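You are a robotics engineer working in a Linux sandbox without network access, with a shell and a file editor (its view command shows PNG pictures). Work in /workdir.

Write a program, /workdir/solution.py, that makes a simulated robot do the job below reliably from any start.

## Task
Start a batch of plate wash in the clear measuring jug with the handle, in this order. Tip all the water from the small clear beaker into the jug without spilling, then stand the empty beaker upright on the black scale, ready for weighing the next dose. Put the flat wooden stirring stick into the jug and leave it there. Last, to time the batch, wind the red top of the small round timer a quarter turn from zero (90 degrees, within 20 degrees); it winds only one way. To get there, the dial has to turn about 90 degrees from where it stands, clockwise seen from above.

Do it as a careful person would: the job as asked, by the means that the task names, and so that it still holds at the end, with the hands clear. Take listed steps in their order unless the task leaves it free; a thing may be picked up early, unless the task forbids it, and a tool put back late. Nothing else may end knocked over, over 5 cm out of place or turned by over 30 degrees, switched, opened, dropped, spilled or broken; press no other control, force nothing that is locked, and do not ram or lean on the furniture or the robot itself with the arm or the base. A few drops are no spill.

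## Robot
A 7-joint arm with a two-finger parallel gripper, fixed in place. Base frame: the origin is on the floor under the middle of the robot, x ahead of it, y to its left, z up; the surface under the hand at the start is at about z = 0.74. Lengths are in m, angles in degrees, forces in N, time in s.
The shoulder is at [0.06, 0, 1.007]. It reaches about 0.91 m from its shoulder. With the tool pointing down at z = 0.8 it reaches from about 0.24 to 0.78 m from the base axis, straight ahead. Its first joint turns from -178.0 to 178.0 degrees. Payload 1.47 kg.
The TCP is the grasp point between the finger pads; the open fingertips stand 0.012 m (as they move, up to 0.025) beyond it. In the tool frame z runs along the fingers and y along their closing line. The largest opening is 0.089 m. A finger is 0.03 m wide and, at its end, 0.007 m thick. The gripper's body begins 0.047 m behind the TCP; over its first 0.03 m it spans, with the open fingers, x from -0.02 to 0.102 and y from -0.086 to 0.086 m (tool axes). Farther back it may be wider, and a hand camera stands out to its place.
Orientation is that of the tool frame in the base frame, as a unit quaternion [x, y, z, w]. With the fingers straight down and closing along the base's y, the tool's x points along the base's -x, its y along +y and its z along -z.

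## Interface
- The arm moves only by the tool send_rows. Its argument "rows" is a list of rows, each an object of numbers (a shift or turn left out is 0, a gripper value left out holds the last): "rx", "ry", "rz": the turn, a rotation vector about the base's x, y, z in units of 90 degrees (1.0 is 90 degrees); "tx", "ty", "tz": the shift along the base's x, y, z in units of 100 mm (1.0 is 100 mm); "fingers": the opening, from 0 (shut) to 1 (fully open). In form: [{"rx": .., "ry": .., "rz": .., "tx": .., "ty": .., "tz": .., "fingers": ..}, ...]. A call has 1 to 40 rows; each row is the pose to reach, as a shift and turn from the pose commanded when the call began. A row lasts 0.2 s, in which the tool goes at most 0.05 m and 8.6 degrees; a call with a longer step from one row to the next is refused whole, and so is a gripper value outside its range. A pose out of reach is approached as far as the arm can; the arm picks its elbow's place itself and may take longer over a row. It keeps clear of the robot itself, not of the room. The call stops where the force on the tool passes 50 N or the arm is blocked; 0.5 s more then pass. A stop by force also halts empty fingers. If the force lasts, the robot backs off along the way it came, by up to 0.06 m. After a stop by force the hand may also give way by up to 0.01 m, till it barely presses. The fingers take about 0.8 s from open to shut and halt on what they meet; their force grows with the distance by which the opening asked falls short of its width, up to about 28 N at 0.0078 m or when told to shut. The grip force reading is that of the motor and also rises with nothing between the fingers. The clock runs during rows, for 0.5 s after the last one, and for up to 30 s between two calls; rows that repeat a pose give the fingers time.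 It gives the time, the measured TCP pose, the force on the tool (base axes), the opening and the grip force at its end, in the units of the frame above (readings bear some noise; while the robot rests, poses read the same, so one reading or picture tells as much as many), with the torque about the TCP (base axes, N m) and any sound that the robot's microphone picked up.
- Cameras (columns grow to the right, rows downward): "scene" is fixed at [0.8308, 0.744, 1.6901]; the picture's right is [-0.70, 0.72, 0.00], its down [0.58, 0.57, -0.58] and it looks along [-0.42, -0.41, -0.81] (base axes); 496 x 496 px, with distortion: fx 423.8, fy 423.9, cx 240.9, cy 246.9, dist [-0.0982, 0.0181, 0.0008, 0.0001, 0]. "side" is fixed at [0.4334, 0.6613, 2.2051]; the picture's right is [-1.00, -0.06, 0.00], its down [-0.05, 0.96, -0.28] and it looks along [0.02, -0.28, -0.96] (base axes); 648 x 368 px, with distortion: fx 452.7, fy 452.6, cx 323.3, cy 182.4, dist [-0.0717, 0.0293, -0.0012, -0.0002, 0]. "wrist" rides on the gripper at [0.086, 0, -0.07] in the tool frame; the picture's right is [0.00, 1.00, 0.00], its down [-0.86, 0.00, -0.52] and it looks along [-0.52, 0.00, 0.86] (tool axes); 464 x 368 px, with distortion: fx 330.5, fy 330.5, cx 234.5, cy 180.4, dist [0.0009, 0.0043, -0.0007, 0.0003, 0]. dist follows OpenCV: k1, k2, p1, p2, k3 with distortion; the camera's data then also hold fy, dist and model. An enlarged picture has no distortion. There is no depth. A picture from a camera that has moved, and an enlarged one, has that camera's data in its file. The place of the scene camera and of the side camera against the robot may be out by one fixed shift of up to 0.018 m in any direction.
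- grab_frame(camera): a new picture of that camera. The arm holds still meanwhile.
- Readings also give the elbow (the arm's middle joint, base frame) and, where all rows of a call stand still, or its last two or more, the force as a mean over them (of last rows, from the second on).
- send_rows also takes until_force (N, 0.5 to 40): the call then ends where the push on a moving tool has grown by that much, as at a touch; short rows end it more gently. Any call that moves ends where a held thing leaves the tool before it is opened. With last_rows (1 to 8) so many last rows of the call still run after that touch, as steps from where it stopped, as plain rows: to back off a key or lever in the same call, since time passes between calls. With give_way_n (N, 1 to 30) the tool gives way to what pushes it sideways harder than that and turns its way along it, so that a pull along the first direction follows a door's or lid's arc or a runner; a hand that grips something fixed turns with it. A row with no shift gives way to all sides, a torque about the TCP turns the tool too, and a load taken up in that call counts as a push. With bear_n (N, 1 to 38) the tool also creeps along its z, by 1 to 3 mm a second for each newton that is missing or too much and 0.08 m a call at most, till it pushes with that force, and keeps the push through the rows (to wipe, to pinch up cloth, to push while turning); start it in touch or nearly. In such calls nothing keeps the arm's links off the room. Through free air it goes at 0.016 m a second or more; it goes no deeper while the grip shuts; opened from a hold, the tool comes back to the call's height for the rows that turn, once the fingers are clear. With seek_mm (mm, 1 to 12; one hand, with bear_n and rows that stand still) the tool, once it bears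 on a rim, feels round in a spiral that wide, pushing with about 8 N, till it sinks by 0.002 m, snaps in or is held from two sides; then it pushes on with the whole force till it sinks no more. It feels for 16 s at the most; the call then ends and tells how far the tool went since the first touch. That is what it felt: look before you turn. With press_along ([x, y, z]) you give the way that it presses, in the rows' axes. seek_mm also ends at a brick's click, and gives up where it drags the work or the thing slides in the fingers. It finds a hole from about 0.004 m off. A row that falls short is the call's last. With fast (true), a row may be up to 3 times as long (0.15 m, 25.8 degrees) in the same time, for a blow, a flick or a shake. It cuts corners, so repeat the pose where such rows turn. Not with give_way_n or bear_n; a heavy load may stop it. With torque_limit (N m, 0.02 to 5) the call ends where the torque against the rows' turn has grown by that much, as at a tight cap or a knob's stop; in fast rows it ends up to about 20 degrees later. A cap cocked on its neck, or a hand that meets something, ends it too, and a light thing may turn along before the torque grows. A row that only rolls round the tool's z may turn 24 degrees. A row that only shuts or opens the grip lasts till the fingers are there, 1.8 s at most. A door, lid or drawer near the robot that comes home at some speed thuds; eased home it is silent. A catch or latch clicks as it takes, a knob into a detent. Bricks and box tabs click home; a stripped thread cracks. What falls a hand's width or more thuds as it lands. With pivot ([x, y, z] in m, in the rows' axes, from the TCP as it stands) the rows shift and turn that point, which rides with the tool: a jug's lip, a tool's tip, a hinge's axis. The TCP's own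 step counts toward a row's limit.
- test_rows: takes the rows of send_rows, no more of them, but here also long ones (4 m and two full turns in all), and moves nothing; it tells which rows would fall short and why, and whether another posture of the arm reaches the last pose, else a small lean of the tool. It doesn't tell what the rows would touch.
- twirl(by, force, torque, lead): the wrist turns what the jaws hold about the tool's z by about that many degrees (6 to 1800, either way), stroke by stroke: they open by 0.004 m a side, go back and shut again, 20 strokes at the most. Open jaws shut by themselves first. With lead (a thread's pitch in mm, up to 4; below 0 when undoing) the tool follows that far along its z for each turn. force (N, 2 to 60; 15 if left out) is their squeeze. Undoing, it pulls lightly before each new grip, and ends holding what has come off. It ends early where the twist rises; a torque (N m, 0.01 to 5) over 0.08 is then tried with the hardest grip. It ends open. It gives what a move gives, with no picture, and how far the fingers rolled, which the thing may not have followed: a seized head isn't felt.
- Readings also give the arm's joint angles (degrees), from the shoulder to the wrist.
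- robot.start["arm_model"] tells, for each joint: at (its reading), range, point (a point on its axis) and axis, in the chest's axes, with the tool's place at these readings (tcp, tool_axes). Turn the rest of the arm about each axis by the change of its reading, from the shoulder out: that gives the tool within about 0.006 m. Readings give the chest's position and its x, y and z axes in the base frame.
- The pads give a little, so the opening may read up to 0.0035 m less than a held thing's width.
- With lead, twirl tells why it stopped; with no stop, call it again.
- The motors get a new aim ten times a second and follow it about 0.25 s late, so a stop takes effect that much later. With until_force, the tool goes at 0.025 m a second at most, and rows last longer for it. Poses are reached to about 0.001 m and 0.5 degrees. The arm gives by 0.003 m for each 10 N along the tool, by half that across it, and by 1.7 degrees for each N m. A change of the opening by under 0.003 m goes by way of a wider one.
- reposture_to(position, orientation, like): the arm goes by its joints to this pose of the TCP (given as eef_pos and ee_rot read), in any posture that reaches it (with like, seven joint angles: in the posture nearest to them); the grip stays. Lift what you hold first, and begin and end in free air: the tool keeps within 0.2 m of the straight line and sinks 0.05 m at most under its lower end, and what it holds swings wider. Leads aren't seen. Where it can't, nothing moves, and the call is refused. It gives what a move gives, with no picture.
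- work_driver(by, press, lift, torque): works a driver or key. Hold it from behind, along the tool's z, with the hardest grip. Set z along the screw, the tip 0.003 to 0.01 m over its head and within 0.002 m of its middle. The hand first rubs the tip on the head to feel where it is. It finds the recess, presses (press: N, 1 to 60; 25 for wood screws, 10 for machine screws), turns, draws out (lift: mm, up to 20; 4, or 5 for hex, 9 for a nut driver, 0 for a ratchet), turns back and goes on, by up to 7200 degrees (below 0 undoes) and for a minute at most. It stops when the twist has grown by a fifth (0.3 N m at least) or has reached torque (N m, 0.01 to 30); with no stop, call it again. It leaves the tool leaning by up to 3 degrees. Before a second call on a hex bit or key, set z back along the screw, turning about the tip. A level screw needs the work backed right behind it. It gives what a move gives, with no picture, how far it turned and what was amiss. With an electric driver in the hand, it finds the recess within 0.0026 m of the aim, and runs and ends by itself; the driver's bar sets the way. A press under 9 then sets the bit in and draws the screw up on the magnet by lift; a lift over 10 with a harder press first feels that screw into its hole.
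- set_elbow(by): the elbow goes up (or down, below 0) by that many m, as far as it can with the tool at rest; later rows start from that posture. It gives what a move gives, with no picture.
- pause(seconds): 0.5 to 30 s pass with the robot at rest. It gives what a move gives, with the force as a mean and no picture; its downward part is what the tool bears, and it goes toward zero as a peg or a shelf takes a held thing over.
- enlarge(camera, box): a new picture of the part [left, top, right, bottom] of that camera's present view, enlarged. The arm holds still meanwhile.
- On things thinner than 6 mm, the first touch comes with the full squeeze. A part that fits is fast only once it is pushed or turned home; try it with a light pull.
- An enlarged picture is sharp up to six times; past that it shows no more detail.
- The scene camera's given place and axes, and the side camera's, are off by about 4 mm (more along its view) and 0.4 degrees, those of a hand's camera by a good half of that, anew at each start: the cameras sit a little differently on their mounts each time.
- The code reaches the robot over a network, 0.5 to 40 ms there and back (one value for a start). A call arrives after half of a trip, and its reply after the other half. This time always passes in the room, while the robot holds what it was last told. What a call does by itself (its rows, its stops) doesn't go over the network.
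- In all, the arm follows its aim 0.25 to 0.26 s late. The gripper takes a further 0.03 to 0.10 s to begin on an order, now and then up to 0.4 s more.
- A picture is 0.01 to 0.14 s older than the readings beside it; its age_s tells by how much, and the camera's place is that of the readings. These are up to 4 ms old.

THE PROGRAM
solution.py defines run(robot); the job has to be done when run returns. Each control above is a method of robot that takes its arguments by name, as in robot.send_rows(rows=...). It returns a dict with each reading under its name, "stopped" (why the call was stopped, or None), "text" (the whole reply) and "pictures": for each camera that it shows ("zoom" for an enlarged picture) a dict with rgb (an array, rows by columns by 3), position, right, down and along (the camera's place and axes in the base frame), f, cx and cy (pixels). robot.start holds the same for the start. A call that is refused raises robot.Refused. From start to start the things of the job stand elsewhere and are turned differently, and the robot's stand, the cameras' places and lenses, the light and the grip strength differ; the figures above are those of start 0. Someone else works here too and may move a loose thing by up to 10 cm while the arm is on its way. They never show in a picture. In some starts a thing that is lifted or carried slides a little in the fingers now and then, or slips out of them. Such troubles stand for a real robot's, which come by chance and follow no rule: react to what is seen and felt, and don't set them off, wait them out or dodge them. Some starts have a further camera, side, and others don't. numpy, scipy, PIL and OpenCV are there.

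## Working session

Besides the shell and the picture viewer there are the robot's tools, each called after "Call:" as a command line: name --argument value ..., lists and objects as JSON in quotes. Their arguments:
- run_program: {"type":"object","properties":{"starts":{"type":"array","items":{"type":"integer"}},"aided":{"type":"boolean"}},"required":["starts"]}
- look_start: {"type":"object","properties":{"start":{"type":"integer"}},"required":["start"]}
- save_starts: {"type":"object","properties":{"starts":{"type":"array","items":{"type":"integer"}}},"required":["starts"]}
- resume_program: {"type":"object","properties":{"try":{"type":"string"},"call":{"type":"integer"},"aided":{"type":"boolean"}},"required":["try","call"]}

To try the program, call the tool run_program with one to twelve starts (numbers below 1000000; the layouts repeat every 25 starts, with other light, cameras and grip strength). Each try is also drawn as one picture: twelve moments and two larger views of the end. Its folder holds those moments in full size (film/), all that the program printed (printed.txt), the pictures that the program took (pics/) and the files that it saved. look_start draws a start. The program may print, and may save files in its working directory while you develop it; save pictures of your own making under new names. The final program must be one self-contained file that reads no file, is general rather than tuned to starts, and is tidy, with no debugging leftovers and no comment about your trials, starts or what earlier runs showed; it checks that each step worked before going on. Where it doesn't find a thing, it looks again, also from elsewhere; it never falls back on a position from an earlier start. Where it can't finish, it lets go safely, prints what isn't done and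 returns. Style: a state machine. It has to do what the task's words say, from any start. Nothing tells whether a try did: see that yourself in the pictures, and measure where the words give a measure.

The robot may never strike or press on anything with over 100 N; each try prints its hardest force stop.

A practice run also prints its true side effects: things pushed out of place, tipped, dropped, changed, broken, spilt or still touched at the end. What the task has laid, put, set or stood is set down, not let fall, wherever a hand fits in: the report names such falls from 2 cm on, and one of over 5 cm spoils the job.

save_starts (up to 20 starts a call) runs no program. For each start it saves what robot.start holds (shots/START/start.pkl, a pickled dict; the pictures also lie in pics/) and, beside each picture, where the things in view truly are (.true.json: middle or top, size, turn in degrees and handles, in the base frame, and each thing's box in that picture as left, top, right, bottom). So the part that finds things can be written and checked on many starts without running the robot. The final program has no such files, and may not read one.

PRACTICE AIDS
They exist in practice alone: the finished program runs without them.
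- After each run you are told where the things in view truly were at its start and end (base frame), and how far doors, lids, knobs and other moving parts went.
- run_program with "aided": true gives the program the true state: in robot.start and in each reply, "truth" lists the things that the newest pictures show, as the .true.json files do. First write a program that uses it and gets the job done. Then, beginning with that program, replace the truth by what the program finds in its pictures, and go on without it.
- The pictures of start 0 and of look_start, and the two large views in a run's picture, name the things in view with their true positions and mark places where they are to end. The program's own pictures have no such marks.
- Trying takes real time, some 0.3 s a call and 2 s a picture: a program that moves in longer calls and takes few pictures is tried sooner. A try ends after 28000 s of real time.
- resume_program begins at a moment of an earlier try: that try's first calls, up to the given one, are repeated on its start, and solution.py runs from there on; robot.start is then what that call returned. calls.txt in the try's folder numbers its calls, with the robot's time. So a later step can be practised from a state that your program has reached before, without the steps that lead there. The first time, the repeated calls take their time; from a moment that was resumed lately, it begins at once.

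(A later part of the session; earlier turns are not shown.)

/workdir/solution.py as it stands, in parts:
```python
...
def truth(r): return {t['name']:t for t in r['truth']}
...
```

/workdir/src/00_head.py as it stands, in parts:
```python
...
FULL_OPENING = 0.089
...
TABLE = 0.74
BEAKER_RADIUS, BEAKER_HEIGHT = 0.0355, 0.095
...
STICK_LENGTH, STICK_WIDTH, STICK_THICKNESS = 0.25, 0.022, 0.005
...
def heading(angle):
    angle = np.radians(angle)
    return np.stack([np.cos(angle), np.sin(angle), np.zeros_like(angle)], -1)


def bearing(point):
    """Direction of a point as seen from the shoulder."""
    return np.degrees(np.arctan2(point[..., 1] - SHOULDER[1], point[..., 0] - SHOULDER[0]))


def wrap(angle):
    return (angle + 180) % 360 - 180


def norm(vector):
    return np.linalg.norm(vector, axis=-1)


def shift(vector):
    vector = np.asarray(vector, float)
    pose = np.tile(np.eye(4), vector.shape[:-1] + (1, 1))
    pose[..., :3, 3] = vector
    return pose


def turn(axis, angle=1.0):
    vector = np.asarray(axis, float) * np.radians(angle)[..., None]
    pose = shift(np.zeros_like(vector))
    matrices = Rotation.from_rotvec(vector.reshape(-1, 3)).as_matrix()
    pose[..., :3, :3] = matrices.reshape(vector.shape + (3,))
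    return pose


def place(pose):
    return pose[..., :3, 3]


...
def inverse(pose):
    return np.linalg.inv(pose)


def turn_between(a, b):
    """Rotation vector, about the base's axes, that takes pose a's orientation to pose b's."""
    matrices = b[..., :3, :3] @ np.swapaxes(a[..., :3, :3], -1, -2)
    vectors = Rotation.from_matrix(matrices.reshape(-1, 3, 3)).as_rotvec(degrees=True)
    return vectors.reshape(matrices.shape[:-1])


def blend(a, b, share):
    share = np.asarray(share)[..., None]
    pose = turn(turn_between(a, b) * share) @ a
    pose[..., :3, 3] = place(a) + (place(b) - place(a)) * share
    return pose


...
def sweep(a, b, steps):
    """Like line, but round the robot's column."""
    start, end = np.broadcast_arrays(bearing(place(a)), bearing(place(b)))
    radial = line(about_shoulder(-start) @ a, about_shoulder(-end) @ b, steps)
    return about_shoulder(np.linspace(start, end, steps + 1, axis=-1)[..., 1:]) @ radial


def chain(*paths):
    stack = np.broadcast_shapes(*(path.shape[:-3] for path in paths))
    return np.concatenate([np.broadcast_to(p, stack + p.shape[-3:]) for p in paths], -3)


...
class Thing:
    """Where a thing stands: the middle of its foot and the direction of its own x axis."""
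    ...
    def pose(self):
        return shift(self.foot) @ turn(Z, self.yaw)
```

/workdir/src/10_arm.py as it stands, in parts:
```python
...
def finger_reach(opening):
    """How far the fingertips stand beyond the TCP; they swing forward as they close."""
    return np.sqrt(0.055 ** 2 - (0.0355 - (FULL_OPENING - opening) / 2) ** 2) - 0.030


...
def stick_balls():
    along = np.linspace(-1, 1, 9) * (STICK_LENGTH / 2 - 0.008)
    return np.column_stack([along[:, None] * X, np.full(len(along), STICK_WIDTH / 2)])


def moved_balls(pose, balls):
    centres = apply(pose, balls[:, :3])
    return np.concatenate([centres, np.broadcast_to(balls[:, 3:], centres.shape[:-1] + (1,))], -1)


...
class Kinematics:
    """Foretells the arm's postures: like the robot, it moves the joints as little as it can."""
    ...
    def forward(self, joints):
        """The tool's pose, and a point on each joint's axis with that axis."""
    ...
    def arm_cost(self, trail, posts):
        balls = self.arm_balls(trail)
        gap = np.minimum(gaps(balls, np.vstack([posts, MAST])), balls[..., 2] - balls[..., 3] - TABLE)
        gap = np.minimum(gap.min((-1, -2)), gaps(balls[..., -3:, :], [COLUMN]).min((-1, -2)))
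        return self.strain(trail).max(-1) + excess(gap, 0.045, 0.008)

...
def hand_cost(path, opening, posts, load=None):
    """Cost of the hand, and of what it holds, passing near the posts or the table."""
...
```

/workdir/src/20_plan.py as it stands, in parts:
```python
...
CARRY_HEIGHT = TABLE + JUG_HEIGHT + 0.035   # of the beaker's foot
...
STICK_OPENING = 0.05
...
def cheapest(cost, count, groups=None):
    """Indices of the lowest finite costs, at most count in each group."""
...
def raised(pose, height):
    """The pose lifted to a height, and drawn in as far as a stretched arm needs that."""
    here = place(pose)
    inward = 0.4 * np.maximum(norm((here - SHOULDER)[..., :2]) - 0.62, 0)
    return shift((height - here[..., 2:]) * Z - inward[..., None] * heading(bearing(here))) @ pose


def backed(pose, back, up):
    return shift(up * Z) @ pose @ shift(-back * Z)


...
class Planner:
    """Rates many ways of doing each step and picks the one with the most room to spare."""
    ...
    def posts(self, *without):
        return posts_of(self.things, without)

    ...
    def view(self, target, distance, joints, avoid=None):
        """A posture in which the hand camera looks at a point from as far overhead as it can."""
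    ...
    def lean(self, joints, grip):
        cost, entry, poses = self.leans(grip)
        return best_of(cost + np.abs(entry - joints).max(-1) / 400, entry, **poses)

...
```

```bash
cd /workdir; cat > src/30_hand.py <<'E'

# ---------------------------------------------------------------- moving

class Trouble(Exception):
    """A step did not work; the message says what was seen or felt."""


class Hand:
    """Moves the tool and keeps the newest readings."""

    def __init__(self, robot):
        self.robot = robot
        self.kinematics = Kinematics(robot.start)
        self.note(robot.start)

    def note(self, reply, aim=None):
        self.reply = reply
        self.joints = np.array(reply["joint angles"], float)
        self.opening = reply["grip_width"]
        self.pose = shift(reply["eef_pos"])
        self.pose[:3, :3] = Rotation.from_quat(reply["ee_rot"]).as_matrix()
        self.aim = aim if aim is not None and self.is_at(aim) else self.pose

    def is_at(self, pose):
        return norm(place(pose) - place(self.pose)) < 0.005 and norm(turn_between(pose, self.pose)) < 2.5

    def rows(self, poses):
        values = np.column_stack([(place(poses) - place(self.aim)) * 10, turn_between(self.aim, poses) / 90])
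        return [dict(zip(("tx", "ty", "tz", "rx", "ry", "rz"), row)) for row in values.tolist()]

    def follow(self, path, speed=0.15, spin=30.0, **options):
        """Goes through the poses with a soft start and stop; tells whether it got to the end."""
        path = chain(self.aim[None], path)
        rows = np.maximum(norm(np.diff(place(path), axis=0)) / speed,
                          norm(turn_between(path[:-1], path[1:])) / spin) / 0.2
        marks = np.concatenate([[0], np.cumsum(rows + 1e-6)])
        calls = int(np.ceil(marks[-1] / 36))
        for call in range(calls):
            count = int(np.ceil(marks[-1] / calls)) + 2
            pace = np.minimum(np.minimum(np.arange(1, count + 1), np.arange(count, 0, -1)), 3)
            along = (call + np.cumsum(pace) / pace.sum()) * marks[-1] / calls
            at = np.interp(along, marks, np.arange(len(path)))
            before = np.minimum(at.astype(int), len(path) - 2)
            poses = blend(path[before], path[before + 1], at - before)
            reply = self.robot.send_rows(rows=self.rows(poses), **options)
            self.note(reply, None if reply["stopped"] else poses[-1])
            if reply["stopped"] or not self.is_at(poses[-1]):
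                return False
        return True

    def go(self, *poses, **options):
        """Like follow, for moves that have to get to their end."""
        path = chain(*(np.reshape(pose, (-1, 4, 4)) for pose in poses))
        if not self.follow(path, **options):
            raise Trouble(f"a move ended early ({self.reply['stopped']})")

    def lower(self, depth, force):
        """Sinks till it touches something; tells whether it did."""
        arrived = self.follow((shift(-depth * Z) @ self.aim)[None], speed=0.012, until_force=force)
        return not arrived

    def fingers(self, opening):
        self.note(self.robot.send_rows(rows=[{"fingers": opening / FULL_OPENING}]), self.aim)

    def holds(self, width):
        return abs(self.opening - width) < 0.006 and self.reply["gripper_force"] > 8

    def weight(self, seconds=2.0):
        self.note(self.robot.pause(seconds=seconds), self.aim)
        return -self.reply["mean force"][2]

    def travel(self, goal, posts, load=None):
        """Goes by the joints to a posture, by way of a high one where things stand between."""
        def high(joints):
            return np.array([bearing(place(self.kinematics.forward(joints)[0])), 0, 0, 90, 0, 70, joints[6]])

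        def cost(trail):
            poses = self.kinematics.forward(trail)[0][3:-3]
            return (hand_cost(poses, self.opening, posts, load) + len(trail) / 60
                    + np.minimum(self.kinematics.arm_cost(trail[3:-3], posts), 10))

        start = self.joints
        ways = [[], [(high(start) + high(goal)) / 2], [high(start)], [high(goal)], [high(start), high(goal)]]
        trails = [np.vstack([np.linspace(a, b, 21) for a, b in zip([start] + way, way + [goal])])
                  for way in ways]
        costs = np.array([cost(trail) for trail in trails])
        for trail in [trails[i] for i in cheapest(costs, 5)] or trails[-1:]:
            try:
                for leg in trail.reshape(-1, 21, 7):
                    self.reposture(leg)
                return
            except self.robot.Refused:
                if norm(self.joints - start) > 1:
                    break
        raise Trouble("the arm found no way to its next posture")

    def reposture(self, trail):
        """Follows a straight line of postures, in parts where the tool would swing wide."""
        poses = self.kinematics.forward(trail)[0]
        places = place(poses)
        swing = norm(places - np.linspace(places[0], places[-1], len(trail))).max()
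        if len(trail) > 3 and (swing > 0.1 or places[:, 2].min() < places[[0, -1], 2].min() - 0.03):
            self.reposture(trail[:len(trail) // 2 + 1])
            self.reposture(trail[len(trail) // 2:])
        elif np.abs(trail[-1] - self.joints).max() > 0.3:
            quaternion = Rotation.from_matrix(poses[-1, :3, :3]).as_quat()
            self.note(self.robot.reposture_to(position=places[-1].tolist(), orientation=quaternion.tolist(),
                                              like=trail[-1].tolist()), poses[-1])
            if self.reply["stopped"]:
                raise Trouble(f"a move ended early ({self.reply['stopped']})")

E
cat > dev/stub_sight.py <<'E'

import pickle
def true_things(truth):
    out={}
    for t in truth:
        n=t['name']
        if n=='lab beaker': p=np.array(t['centre'])+.002*heading(t['yaw']); p[2]=t['foot_top_z'][0]; out['beaker']=Thing(p,t['yaw'])
        if n=='measuring jug': p=np.array(t['centre'])-.0125*heading(t['yaw']); p[2]=.74; out['jug']=Thing(p,t['yaw'])
        if n=='bench scale pan': p=np.array(t['top']); p[2]=.74; out['scale']=Thing(p,t['yaw']+90)
        if n=='stirring stick': p=np.array(t['centre']); p[2]=t['foot_top_z'][0]; out['stick']=Thing(p,t['yaw'])
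        if n=='dial': p=np.array(t['centre']); p[2]=.74; out['timer']=Thing(p,0.)
        if n=='plate cleaner bottle': p=np.array(t['centre']); p[2]=.74; out['bottle']=Thing(p,0.)
    return out
class Spy:
    """logs calls; remembers truth"""
    def __init__(s,robot):
        s.r=robot; s.start=robot.start; s.Refused=robot.Refused; s.truth={t['name']:t for t in robot.start.get('truth',[])}; s.last=robot.start; s.n=0; s.shots=[]; s.tag='start'
        s.keep(robot.start)
    def keep(s,r):
        for cam,p in r.get('pictures',{}).items():
            p=dict(p); p['rgb']=cv2.imencode('.png',p['rgb'])[1]
            s.shots.append(dict(tag=s.tag,cam=cam,n=s.n,pic=p,truth=dict(s.truth),reading={k:v for k,v in s.last.items() if k not in('pictures','truth','text')}))
    def __getattr__(s,name):
        def f(**k):
            try: r=getattr(s.r,name)(**k)
            except s.Refused as e: print('   REFUSED',name,e); raise
            s.n+=1
            if 'eef_pos' in r:
                s.last=r
                extra={a:b for a,b in r.items() if a not in('pictures','truth','text','time_s','eef_pos','ee_rot','stopped','contact_force','mean force','wrist_torque','grip_width','gripper_force','joint angles','elbow','chest position','chest axes') and 'joints allow' not in a}
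                print('  ',s.n,name[:5],r['time_s'],r['eef_pos'],r.get('mean force',r['contact_force']),r['wrist_torque'],r['grip_width'],np.round(r['joint angles']).astype(int).tolist(),
                      'likeerr %.0f'%np.abs(np.array(k['like'])-r['joint angles']).max() if 'like' in k else '',r['stopped'] or '',extra or '')
            for t in r.get('truth',[]):
                o=s.truth.get(t['name']); key='centre' if 'centre' in t else 'top'
                if o and key in t and norm(np.array(t[key])-o[key])>.004 and norm(np.array(t[key])-s.last['eef_pos'])>(.13 if 'stick' in t['name'] else .06): print('   MOVED',t['name'],o[key],t[key],o.get('yaw'),t.get('yaw'),t.get('tilt'))
                s.truth[t['name']]=t
            if name=='enlarge': r['pictures']['zoom']['of']=k['camera']
            s.keep(r)
            return r
        return f
    def dump(s): pickle.dump(s.shots,open('shots.pkl','wb'))
class Sight:
    def __init__(s,robot,hand,things): s.robot,s.hand,s.things=robot,hand,things; s.fixed=[c for c in robot.start['pictures'] if c!='wrist']
    def T(s): return true_things(s.robot.truth.values())
    def zoom(s,cam,P,half,c):
        d=np.array(P)-c['position']; z=d@c['along']
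        u=c['cx']+c['f']*(d@c['right'])/z; v=c['cy']+c['f']*(d@c['down'])/z; h=half*c['f']/z
        H,W=c['rgb'].shape[:2]; box=[int(max(0,u-h)),int(max(0,v-h)),int(min(W,u+h)),int(min(H,v+h))]
        if box[2]>box[0]+20 and box[3]>box[1]+20: s.robot.enlarge(camera=cam,box=box)
    def survey(s): s.things.update(s.T())
    def measure(s,name,tag=''):
        s.robot.tag='measure %s %s'%(name,tag); s.robot.grab_frame(camera='wrist'); s.things[name]=s.T()[name]; return True
    def has_moved(s,name):
        s.robot.tag='moved '+name
        for cam in s.fixed[:1]: s.zoom(cam,s.things[name].foot+.06*Z,.2,s.robot.start['pictures'][cam])
        return norm(s.T()[name].foot-s.things[name].foot)>.015
    def beaker_grip(s,grip):
        s.robot.tag='held beaker'; s.robot.grab_frame(camera='wrist'); t=s.robot.truth['lab beaker']
        rim=s.hand.pose@inverse(grip); p=s.T()['beaker'].foot+BEAKER_HEIGHT*Z
        print('   held beaker off',(p-place(rim)).round(4),'tilt',t['tilt'])
        if t['tilt']==0: rim[:3,3]=p
        return inverse(rim)@s.hand.pose
    def stick_grip(s,grip):
        s.robot.tag='held stick'; s.robot.grab_frame(camera='wrist'); t=s.robot.truth['stirring stick']
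        st=s.hand.pose@inverse(grip); print('   held stick off',(inverse(st)@np.r_[t['centre'],1]).round(4),'tilt',t['tilt'],np.degrees(np.arcsin(abs(st[2,0]))).round())
        return grip
    def snap(s,tag): s.robot.tag=tag; s.robot.grab_frame(camera='wrist')
E
cat > dev/job0.py <<'E'

class Job:
    def __init__(self, robot):
        self.things = {}
        self.robot=robot
        self.hand = Hand(robot)
        self.sight = Sight(robot, self.hand, self.things)
        self.planner = Planner(self.hand.kinematics, self.things)
        self.load=None

    def inspect(self, name):
        plan = self.planner.view(self.things[name].foot + (0.08 if name in('jug','beaker') else .02) * Z, 0.3, self.hand.joints)
        self.hand.travel(plan.joints, self.planner.posts(*(['stick'] if self.load is not None else [])), self.load)
        self.sight.measure(name,'view')

    def survey(self):
        self.sight.survey()
        for name in ('timer','scale','jug','stick','beaker'): self.inspect(name)
        return 'take_beaker'

    def close_in(self, name, plan, last=0):
        before=self.things[name]
        self.hand.travel(plan.joints, self.planner.posts())
        for stop in ('near','grasp'):
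            self.sight.measure(name,'before '+stop)
            now=self.things[name]
            if norm(now.foot-before.foot)>.015:
                print('moved',name); self.hand.go(plan.poses['hover']); return False
            fix=shift(now.foot-before.foot)
            if stop=='near': self.hand.go(fix@plan.poses[stop])
            else: self.hand.go(shift(last*Z)@fix@plan.poses[stop],until_force=4)
        self.sight.snap('at grasp '+name)
        return True

    def take_beaker(self):
        plan=self.planner.take_beaker(); hand=self.hand
        if not self.close_in('beaker',plan): return 'take_beaker'
        hand.fingers(0); b=self.things['beaker']
        z=hand.pose[:3,2]; az=np.degrees(np.arctan2(z[1],z[0]))
        self.grip=inverse(shift(b.foot+BEAKER_HEIGHT*Z)@turn(Z,az))@hand.pose; self.spout=wrap(b.yaw+180-az)
        self.grip=self.sight.beaker_grip(self.grip)
        hand.go(shift((CARRY_HEIGHT-TABLE)*Z)@hand.aim,speed=.08)
        self.full=hand.weight()
        return 'pour'

    def pour(self):
        hand=self.hand
        self.grip=self.sight.beaker_grip(self.grip)
        plan=self.planner.pour(hand.joints,hand.aim,self.grip,self.spout); pour=plan.poses['pour']; print('pour cost',plan.cost)
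        z=pour[0,:3,2]*[1,1,0]; look=shift(-.125*z/norm(z))@pour[0]
        before=self.things['jug']
        hand.go(sweep(hand.aim,look,16),speed=.1)
        self.sight.measure('jug','holding')
        if norm(self.things['jug'].foot-before.foot)>.01: return 'pour'
        hand.go(pour[0],speed=.1); self.sight.beaker_grip(self.grip)
        hand.go(pour[:6],speed=.06,spin=20)
        if self.sight.has_moved('jug'):
            hand.go(pour[4::-1]); self.sight.measure('jug','x'); return 'pour'
        self.sight.snap('tilted')
        hand.go(pour[5:],spin=9); w=hand.weight(); print('weights',self.full,w)
        hand.go(pour[::-1]); self.grip=self.sight.beaker_grip(self.grip)
        return 'stand'

    def stand(self):
        hand=self.hand
        plan=self.planner.stand(hand.joints,hand.aim,self.grip); before=self.things['scale']; p=plan.poses
        hand.go(sweep(hand.aim,p['above'],16)); self.sight.measure('scale','holding')
        if norm(self.things['scale'].foot-before.foot)>.01: return 'stand'
        self.sight.beaker_grip(self.grip)
        hand.go(p['low'],shift(.015*Z)@p['down']); self.sight.has_moved('scale'); self.sight.snap('over scale'); print('touch',hand.lower(.03,2), place(hand.pose)-place(p['down']))
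        hand.fingers(FULL_OPENING); away=backed(hand.aim,.05,.03); hand.go(away,speed=.06); self.sight.measure('beaker','away'); hand.go(raised(away,TABLE+.26))
        self.inspect('beaker'); self.inspect('jug')
        return 'take_stick'

    def take_stick(self):
        hand=self.hand; self.inspect('stick')
        plan=self.planner.take_stick(); hand.fingers(STICK_OPENING)
        if not self.close_in('stick',plan,.008): return 'take_stick'
        print('touch',hand.lower(.02,3), place(hand.pose)-place(plan.poses['grasp']))
        hand.go(shift(.001*Z)@hand.aim@shift((finger_reach(STICK_OPENING)-finger_reach(STICK_WIDTH))*Z)); hand.fingers(0)
        self.grip=inverse(self.things['stick'].pose)@hand.pose
        if self.grip[0,3]<0: self.grip=turn(Z,180.)@self.grip
        self.sight.stick_grip(self.grip)
        hand.go(shift(.2*Z)@hand.aim,speed=.1); self.sight.stick_grip(self.grip)
        self.load=moved_balls(inverse(self.grip),stick_balls())
        return 'put_stick'

    def put_stick(self):
        hand=self.hand
        self.inspect('jug')
        plan=self.planner.lean(hand.joints,self.grip); p=plan.poses; print('lean',p['azimuth'],p['roll'])
        hand.travel(plan.joints,self.planner.posts('stick'),self.load); self.sight.stick_grip(self.grip)
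        if self.sight.has_moved('jug'): return 'put_stick'
        hand.go(p['inside'],shift(.012*Z)@p['down'],until_force=2); self.sight.stick_grip(self.grip); self.sight.has_moved('jug')
        print('touch',hand.lower(.03,1.5), place(hand.pose)-place(p['down']))
        hand.fingers(STICK_OPENING if abs(np.sin(np.radians(p['roll'])))<.6 else .075); away=backed(hand.aim,.05,.01); hand.go(away,speed=.05); hand.go(raised(away,TABLE+.32)); self.load=None
        del self.things['stick']; self.things['leaning stick']=Thing(self.things['jug'].foot,p['azimuth'])
        hand.fingers(FULL_OPENING); self.inspect('jug'); self.sight.has_moved('jug')
        return 'wind'

    def wind(self):
        hand=self.hand; self.inspect('timer')
        plan=self.planner.wind(93)
        if not self.close_in('timer',plan): return 'wind'
        hand.fingers(0); self.sight.snap('timer gripped'); axis=self.things['timer'].foot; t0=self.robot.truth['dial']['now']
        hand.lower(.008,9); hand.weight(.5); s=plan.poses['stroke']
        for k in range(2):
            hand.go(shift(axis)@turn(Z,-np.linspace(0,s/2,8))@shift(-axis)@hand.aim,spin=20); print('dial',self.robot.truth['dial']['now'],self.robot.truth.get('timer'))
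        self.sight.snap('timer turned'); hand.fingers(FULL_OPENING); self.sight.snap('timer let go')
        away=backed(hand.aim,.035,.02); hand.go(away); self.sight.snap('timer away'); hand.go(raised(away,TABLE+.28))
        return None

def run(robot):
    robot=Spy(robot); job=Job(robot); state='survey'
    try:
        for k in range(20):
            print('STATE',state); state=getattr(job,state)()
            if not state: break
    except Trouble as e: print('TROUBLE',e); robot.tag='trouble'; robot.grab_frame(camera='wrist'); robot.grab_frame(camera='scene'); r=robot.pause(seconds=1); print(robot.truth['lab beaker'],robot.truth['stirring stick'])
    finally: robot.dump(); print('.'*1500)
E
cat src/00_head.py src/10_arm.py src/20_plan.py src/30_hand.py dev/stub_sight.py dev/job0.py > solution.py
```

```text
(no output)
```

Call:
run_program --starts '[19,17]' --aided true

```text
start 19: the program ran to its end; ended at 110 s after 73 calls; force stops 0; side effects: stirrer is still touched; picture: runs/007_start19/film.png
truly, at the start (base frame, m): lab beaker middle [0.392, 0.079, 0.787], turned 12.0 degrees; measuring jug middle [0.916, 0.26, 0.812], turned 72.0 degrees; bench scale pan top [0.827, 0.0, 0.758], turned -90.0 degrees; stirring stick middle [0.543, 0.499, 0.742], turned -10.0 degrees; dial middle [0.507, -0.254, 0.788], turned to 0.0 degrees (shut 0.0, open 355.0)
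truly, at the end (base frame, m): lab beaker middle [0.828, -0.001, 0.805], turned 118.0 degrees; measuring jug middle [0.916, 0.26, 0.812], turned 72.0 degrees; bench scale pan top [0.827, 0.0, 0.758], turned -90.0 degrees; stirring stick middle [0.514, 0.144, 1.119], turned -152.0 degrees; dial middle [0.507, -0.254, 0.788], turned to 0.0 degrees (shut 0.0, open 355.0)
truly, parts that move: dial turns from 0 (shut) to 355 (open) degrees: 0 at the start, 0 to 0 on the way, 0 at the end; bench scale tare button slides from 0 (shut) to 2 (open) mm: -0 at the start, -0 to -0 on the way, -0 at the end; plate cleaner flip lid turns from 0 (shut) to 140 (open) degrees: 125 at the start, 125 to 125 on the way, 125 at the end
STATE put_stick
   REFUSED reposture_to it found no way there; nothing moved
   65 repos 104.7 [0.5156, 0.3096, 1.171] [0.4, -0.2, 1.0] [0.01, -0.01, 0.0] 0.0219 [38, 0, -4, 90, 0, 70, -58] likeerr 4  
   66 repos 106.5 [0.8388, 0.2269, 1.0075] [0.2, 0.2, 0.7] [-0.01, 0.05, -0.01] 0.0219 [16, 46, 0, 59, 0, 37, 0] likeerr 0  
lean 116.23366414207443 270.0
   68 repos 108.8 [0.5803, 0.1811, 1.1719] [-0.4, 0.9, -1.2] [0.0, 0.0, 0.0] 0.0219 [16, 0, 3, 90, 0, 70, -8] likeerr 3  
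   REFUSED reposture_to it found no way there; nothing moved
TROUBLE the arm found no way to its next posture
   71 pause 110.5 [0.5806, 0.1809, 1.1714] [-0.04, -0.04, -0.03] [0.0, -0.02, 0.01] 0.0219 [16, 0, 3, 90, 0, 70, -8]   
{'name': 'lab beaker', 'centre': [0.828, -0.001, 0.805], 'size': [0.075, 0.071, 0.095], 'yaw': 118.0, 'tilt': 0, 'foot_top_z': [0.758, 0.853]} {'name': 'stirring stick', 'centre': [0.514, 0.144, 1.119], 'size': [0.25, 0.022, 0.005], 'yaw': -152.0, 'tilt': 20, 'foot_top_z': [1.074, 1.165]}
............................................................................................................................................................................................................................................................................................................................................................................................................................................................................................................................................................................................................................................................................................................................................................................................................................................................................................................................................................................................................................................................................................................................................................................................................................................................................................................................................................................................................................................................................................................................................................

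start 17: the program ran to its end; ended at 110 s after 71 calls; force stops 0; side effects: none; picture: runs/007_start17/film.png
truly, at the start (base frame, m): lab beaker middle [0.58, 0.3, 0.787], turned 59.0 degrees; measuring jug middle [0.496, 0.696, 0.812], turned 172.0 degrees; bench scale pan top [0.746, 0.463, 0.758], turned -45.0 degrees; stirring stick middle [0.236, 0.393, 0.742], turned 116.0 degrees; dial middle [0.827, 0.287, 0.788], turned to 0.0 degrees (shut 0.0, open 355.0)
truly, at the end (base frame, m): lab beaker middle [0.745, 0.461, 0.805], turned 138.0 degrees; measuring jug middle [0.496, 0.697, 0.812], turned 172.0 degrees; bench scale pan top [0.746, 0.463, 0.758], turned -45.0 degrees; stirring stick middle [0.498, 0.719, 0.848], turned 115.0 degrees; dial middle [0.827, 0.287, 0.788], turned to 0.0 degrees (shut 0.0, open 355.0)
truly, parts that move: dial turns from 0 (shut) to 355 (open) degrees: 0 at the start, 0 to 0 on the way, 0 at the end; bench scale tare button slides from 0 (shut) to 2 (open) mm: -0 at the start, -0 to -0 on the way, -0 at the end; plate cleaner flip lid turns from 0 (shut) to 140 (open) degrees: 125 at the start, 125 to 125 on the way, 125 at the end
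01, 0.03, -0.01] 0.0223 [57, 48, 0, 49, 0, 55, 0] likeerr 1  
lean 117.14416834819724 330.0
   67 repos 106.0 [0.34, 0.474, 1.1713] [0.0, 0.8, -0.4] [0.0, 0.01, 0.02] 0.0223 [54, 0, 6, 90, 0, 70, -24] likeerr 6  
   68 repos 108.3 [0.4629, 0.7525, 1.1228] [1.1, -0.9, -0.4] [0.0, 0.0, 0.0] 0.0 [39, 56, 45, 50, -7, 23, -48] likeerr 1 the held thing left the tool; the commanded pose is now the measured one 
   MOVED stirring stick [0.337, 0.4, 1.112] [0.498, 0.719, 0.848] 85.0 115.0 55
TROUBLE a move ended early (the held thing left the tool; the commanded pose is now the measured one)
   71 pause 109.9 [0.4627, 0.7526, 1.1226] [0.11, -0.16, -0.15] [0.0, -0.01, -0.01] 0.0 [39, 56, 45, 50, -7, 24, -48]   
{'name': 'lab beaker', 'centre': [0.745, 0.461, 0.805], 'size': [0.075, 0.071, 0.095], 'yaw': 138.0, 'tilt': 0, 'foot_top_z': [0.758, 0.853]} {'name': 'stirring stick', 'centre': [0.498, 0.719, 0.848], 'size': [0.25, 0.022, 0.005], 'yaw': 115.0, 'tilt': 55, 'foot_top_z': [0.744, 0.952]}
.........................................................................................................................................................................................................................................................................................................................................................................................................................................................................................................................................................................................................................................................................................................................................................................................................................................................................................................................................................................................................................................................................................................................................................................................................................................................................................................................................................................................................................................................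...................................................................................................
```

```bash
cd /workdir; grep -v '^\.\.\.' runs/007_start17/printed.txt | cut -c1-200 | sed -n '1,80p'
```

```text
STATE survey
   1 repos 2.3 [0.5433, 0.2507, 1.1461] [0.3, 0.4, -0.1] [0.0, 0.02, -0.02] 0.0888 [42, 2, -12, 90, -7, 73, -69] likeerr 2  
   2 repos 4.3 [0.7865, 0.2717, 0.9568] [-0.1, -0.2, 0.3] [0.01, -0.07, 0.02] 0.0888 [21, 45, 0, 64, 0, 43, 0] likeerr 0  
   4 repos 5.5 [0.7105, 0.4394, 0.9586] [-0.2, 1.0, -0.3] [-0.02, -0.01, 0.0] 0.0888 [34, 48, 0, 59, 0, 45, 0] likeerr 0  
   6 repos 6.8 [0.4831, 0.6593, 1.0173] [0.0, 0.1, -0.4] [-0.02, -0.05, -0.02] 0.0888 [56, 47, 2, 51, -2, 54, 1] likeerr 2  
   8 repos 9.6 [0.1934, 0.3882, 0.9579] [0.0, 0.5, 0.4] [0.0, 0.04, 0.0] 0.0888 [80, -15, 4, 138, -33, 55, 96] likeerr 4  
   10 repos 12.5 [0.5443, 0.2797, 1.0187] [-0.5, 0.2, 0.4] [0.01, 0.02, 0.0] 0.0888 [37, -2, -7, 122, 0, 32, 0] likeerr 7  
STATE take_beaker
   12 repos 20.8 [0.5604, 0.3377, 1.0001] [0.9, -0.3, -0.1] [-0.03, 0.01, -0.03] 0.0888 [54, 42, 0, 66, -54, 100, 118] likeerr 0  
   14 send_ 22.7 [0.5591, 0.337, 0.8582] [0.3, 0.5, -0.5] [-0.03, -0.02, 0.01] 0.0888 [54, 52, 0, 72, -52, 90, 130]   
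   16 send_ 25.7 [0.577, 0.3076, 0.8086] [0.7, 1.0, -0.6] [-0.01, -0.02, 0.02] 0.0888 [51, 54, -2, 76, -54, 84, 133]   
   18 send_ 27.4 [0.5772, 0.3075, 0.8087] [0.06, -0.14, 0.15] [-0.02, 0.02, 0.02] 0.0708 [51, 54, -2, 76, -54, 84, 133]   
   held beaker off [ 0.    -0.001  0.   ] tilt 0
   20 send_ 30.8 [0.5775, 0.3076, 0.988] [-0.2, -0.6, -2.6] [-0.02, 0.03, -0.01] 0.0708 [53, 39, -3, 73, -53, 95, 119]   
   21 pause 33.3 [0.5775, 0.3076, 0.9877] [-0.14, -0.06, -2.07] [0.04, 0.01, -0.01] 0.0708 [53, 39, -3, 73, -53, 95, 119]   
STATE pour
   held beaker off [-0.0003  0.0009  0.    ] tilt 0
pour cost 0.801577938027321
   23 send_ 39.2 [0.3467, 0.653, 0.9884] [0.0, 0.4, -1.7] [-0.01, 0.04, 0.02] 0.0703 [64, 28, 13, 94, -85, 45, 106]   
   25 send_ 41.5 [0.4583, 0.7107, 0.9884] [-0.2, -0.1, -2.3] [0.01, -0.01, -0.01] 0.0703 [59, 48, 13, 65, -79, 40, 90]   
   held beaker off [-0.0041 -0.0016 -0.0137] tilt 4
   27 send_ 44.7 [0.4513, 0.7144, 0.974] [1.0, -0.7, -3.1] [-0.06, -0.04, -0.01] 0.0703 [42, 49, 29, 70, -56, 22, 88]   
   30 send_ 49.9 [0.4619, 0.7076, 0.9513] [-0.3, -0.2, -1.8] [-0.03, -0.03, 0.02] 0.0703 [22, 64, 55, 75, -38, 10, 76]   
   31 send_ 55.0 [0.4829, 0.6943, 0.9509] [0.8, 0.0, -0.9] [0.0, -0.02, 0.01] 0.0703 [11, 90, 84, 74, -29, 13, 63]   
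   32 pause 57.6 [0.4827, 0.6944, 0.9507] [0.03, 0.09, -0.93] [-0.03, -0.01, 0.02] 0.0703 [11, 90, 84, 74, -29, 13, 63]   
weights 2.07 0.93
   33 send_ 62.3 [0.4582, 0.7113, 0.9892] [-0.4, -0.5, -0.1] [0.01, 0.0, -0.02] 0.0703 [60, 48, 10, 65, -77, 40, 89]   
   held beaker off [-0.004  -0.0022 -0.0175] tilt 7
STATE stand
   35 send_ 66.0 [0.6743, 0.4151, 0.9888] [0.4, -1.1, -0.5] [0.03, -0.02, 0.03] 0.0703 [31, 30, -1, 91, -96, 8, 101]   
   held beaker off [-0.0042 -0.0014 -0.0181] tilt 7
   38 send_ 68.2 [0.7401, 0.4609, 0.8425] [0.8, 0.3, 0.3] [0.01, 0.0, 0.04] 0.0703 [32, 60, 0, 62, -105, 9, 110]   
   41 send_ 69.5 [0.7397, 0.4606, 0.8425] [-0.2, 0.1, 0.7] [-0.02, -0.03, 0.0] 0.0703 [32, 60, 0, 63, -106, 9, 111]  stopped in row 3: the force on the tool changed by as much as was asked; the comman
touch True [6.51868939e-05 2.48193030e-04 1.58000000e-02]
   42 send_ 70.4 [0.7397, 0.4606, 0.8423] [0.09, 0.39, 0.18] [-0.01, 0.03, 0.03] 0.0888 [32, 60, 0, 63, -106, 9, 111]   
   43 send_ 72.5 [0.6992, 0.4435, 0.8974] [0.4, 0.0, 0.8] [-0.02, -0.04, 0.02] 0.0888 [33, 45, -1, 79, -111, 10, 117]   
   45 send_ 74.5 [0.6462, 0.4083, 1.0008] [-1.2, 0.5, -0.4] [-0.01, 0.01, -0.01] 0.0888 [33, 24, -2, 98, -98, 8, 104]   
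   46 repos 77.4 [0.7082, 0.4376, 1.0351] [-0.5, 0.6, -0.4] [0.0, -0.02, -0.01] 0.0888 [34, 48, 0, 46, 0, 58, 0] likeerr 0  
   48 repos 78.7 [0.4835, 0.6587, 1.0176] [-0.7, 0.0, 0.9] [0.0, -0.03, -0.02] 0.0888 [57, 47, 1, 50, -1, 54, 1] likeerr 1  
STATE take_stick
   50 repos 81.4 [0.1931, 0.3885, 0.9581] [-0.7, 0.0, -0.6] [0.01, -0.03, 0.04] 0.0888 [80, -15, 3, 138, -33, 54, 96] likeerr 4  
   52 send_ 85.9 [0.193, 0.3887, 0.9576] [-0.17, 0.12, -0.24] [0.0, 0.01, 0.04] 0.05 [80, -15, 3, 138, -33, 54, 96]   
   53 repos 89.3 [0.1967, 0.4726, 0.9999] [0.4, 0.4, -1.3] [0.03, -0.04, 0.05] 0.05 [79, 3, -5, 108, 0, 69, -42] likeerr 5  
   55 send_ 91.5 [0.1962, 0.4729, 0.8235] [0.8, 0.0, -0.1] [-0.03, -0.03, 0.02] 0.05 [76, 16, -2, 122, 1, 42, -43]   
   57 send_ 94.1 [0.1967, 0.4725, 0.7729] [0.2, 0.7, -1.1] [0.01, -0.01, 0.01] 0.05 [78, 22, -4, 124, 2, 34, -44]   
   59 send_ 96.1 [0.1975, 0.4724, 0.7631] [0.0, -0.3, -0.3] [-0.01, 0.01, 0.01] 0.05 [78, 24, -4, 124, 2, 33, -44]  stopped in row 7: the force on the tool changed by as much as was asked; the command
touch True [ 0.00051503 -0.00059267 -0.00186362]
   60 send_ 97.3 [0.1971, 0.4728, 0.7663] [-0.3, 0.5, -0.3] [0.0, 0.01, -0.03] 0.05 [78, 23, -4, 124, 2, 33, -44]   
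   61 send_ 98.4 [0.1971, 0.4727, 0.7662] [0.13, -0.03, 0.28] [0.01, 0.0, 0.01] 0.0223 [78, 23, -4, 124, 2, 33, -44]   
   held stick off [ 0.    -0.     0.003  1.   ] tilt 0 0.0
   63 send_ 101.6 [0.1965, 0.473, 0.9664] [0.4, 0.0, -0.7] [0.01, -0.03, 0.0] 0.0223 [76, 4, -2, 112, 0, 64, -42]   
   held stick off [-6.e-04 -4.e-04  3.e-03  1.e+00] tilt 0 0.0
STATE put_stick
   65 repos 103.7 [0.486, 0.6583, 1.0179] [0.0, 0.5, 0.0] [0.01, 0.03, -0.01] 0.0223 [57, 48, 0, 49, 0, 55, 0] likeerr 1  
lean 117.14416834819724 330.0
   67 repos 106.0 [0.34, 0.474, 1.1713] [0.0, 0.8, -0.4] [0.0, 0.01, 0.02] 0.0223 [54, 0, 6, 90, 0, 70, -24] likeerr 6  
   68 repos 108.3 [0.4629, 0.7525, 1.1228] [1.1, -0.9, -0.4] [0.0, 0.0, 0.0] 0.0 [39, 56, 45, 50, -7, 23, -48] likeerr 1 the held thing left the tool; the commanded pose is now the measured one 
   MOVED stirring stick [0.337, 0.4, 1.112] [0.498, 0.719, 0.848] 85.0 115.0 55
TROUBLE a move ended early (the held thing left the tool; the commanded pose is now the measured one)
   71 pause 109.9 [0.4627, 0.7526, 1.1226] [0.11, -0.16, -0.15] [0.0, -0.01, -0.01] 0.0 [39, 56, 45, 50, -7, 24, -48]   
{'name': 'lab beaker', 'centre': [0.745, 0.461, 0.805], 'size': [0.075, 0.071, 0.095], 'yaw': 138.0, 'tilt': 0, 'foot_top_z': [0.758, 0.853]} {'name': 'stirring stick', 'centre': [0.498, 0.719, 0.848]
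```

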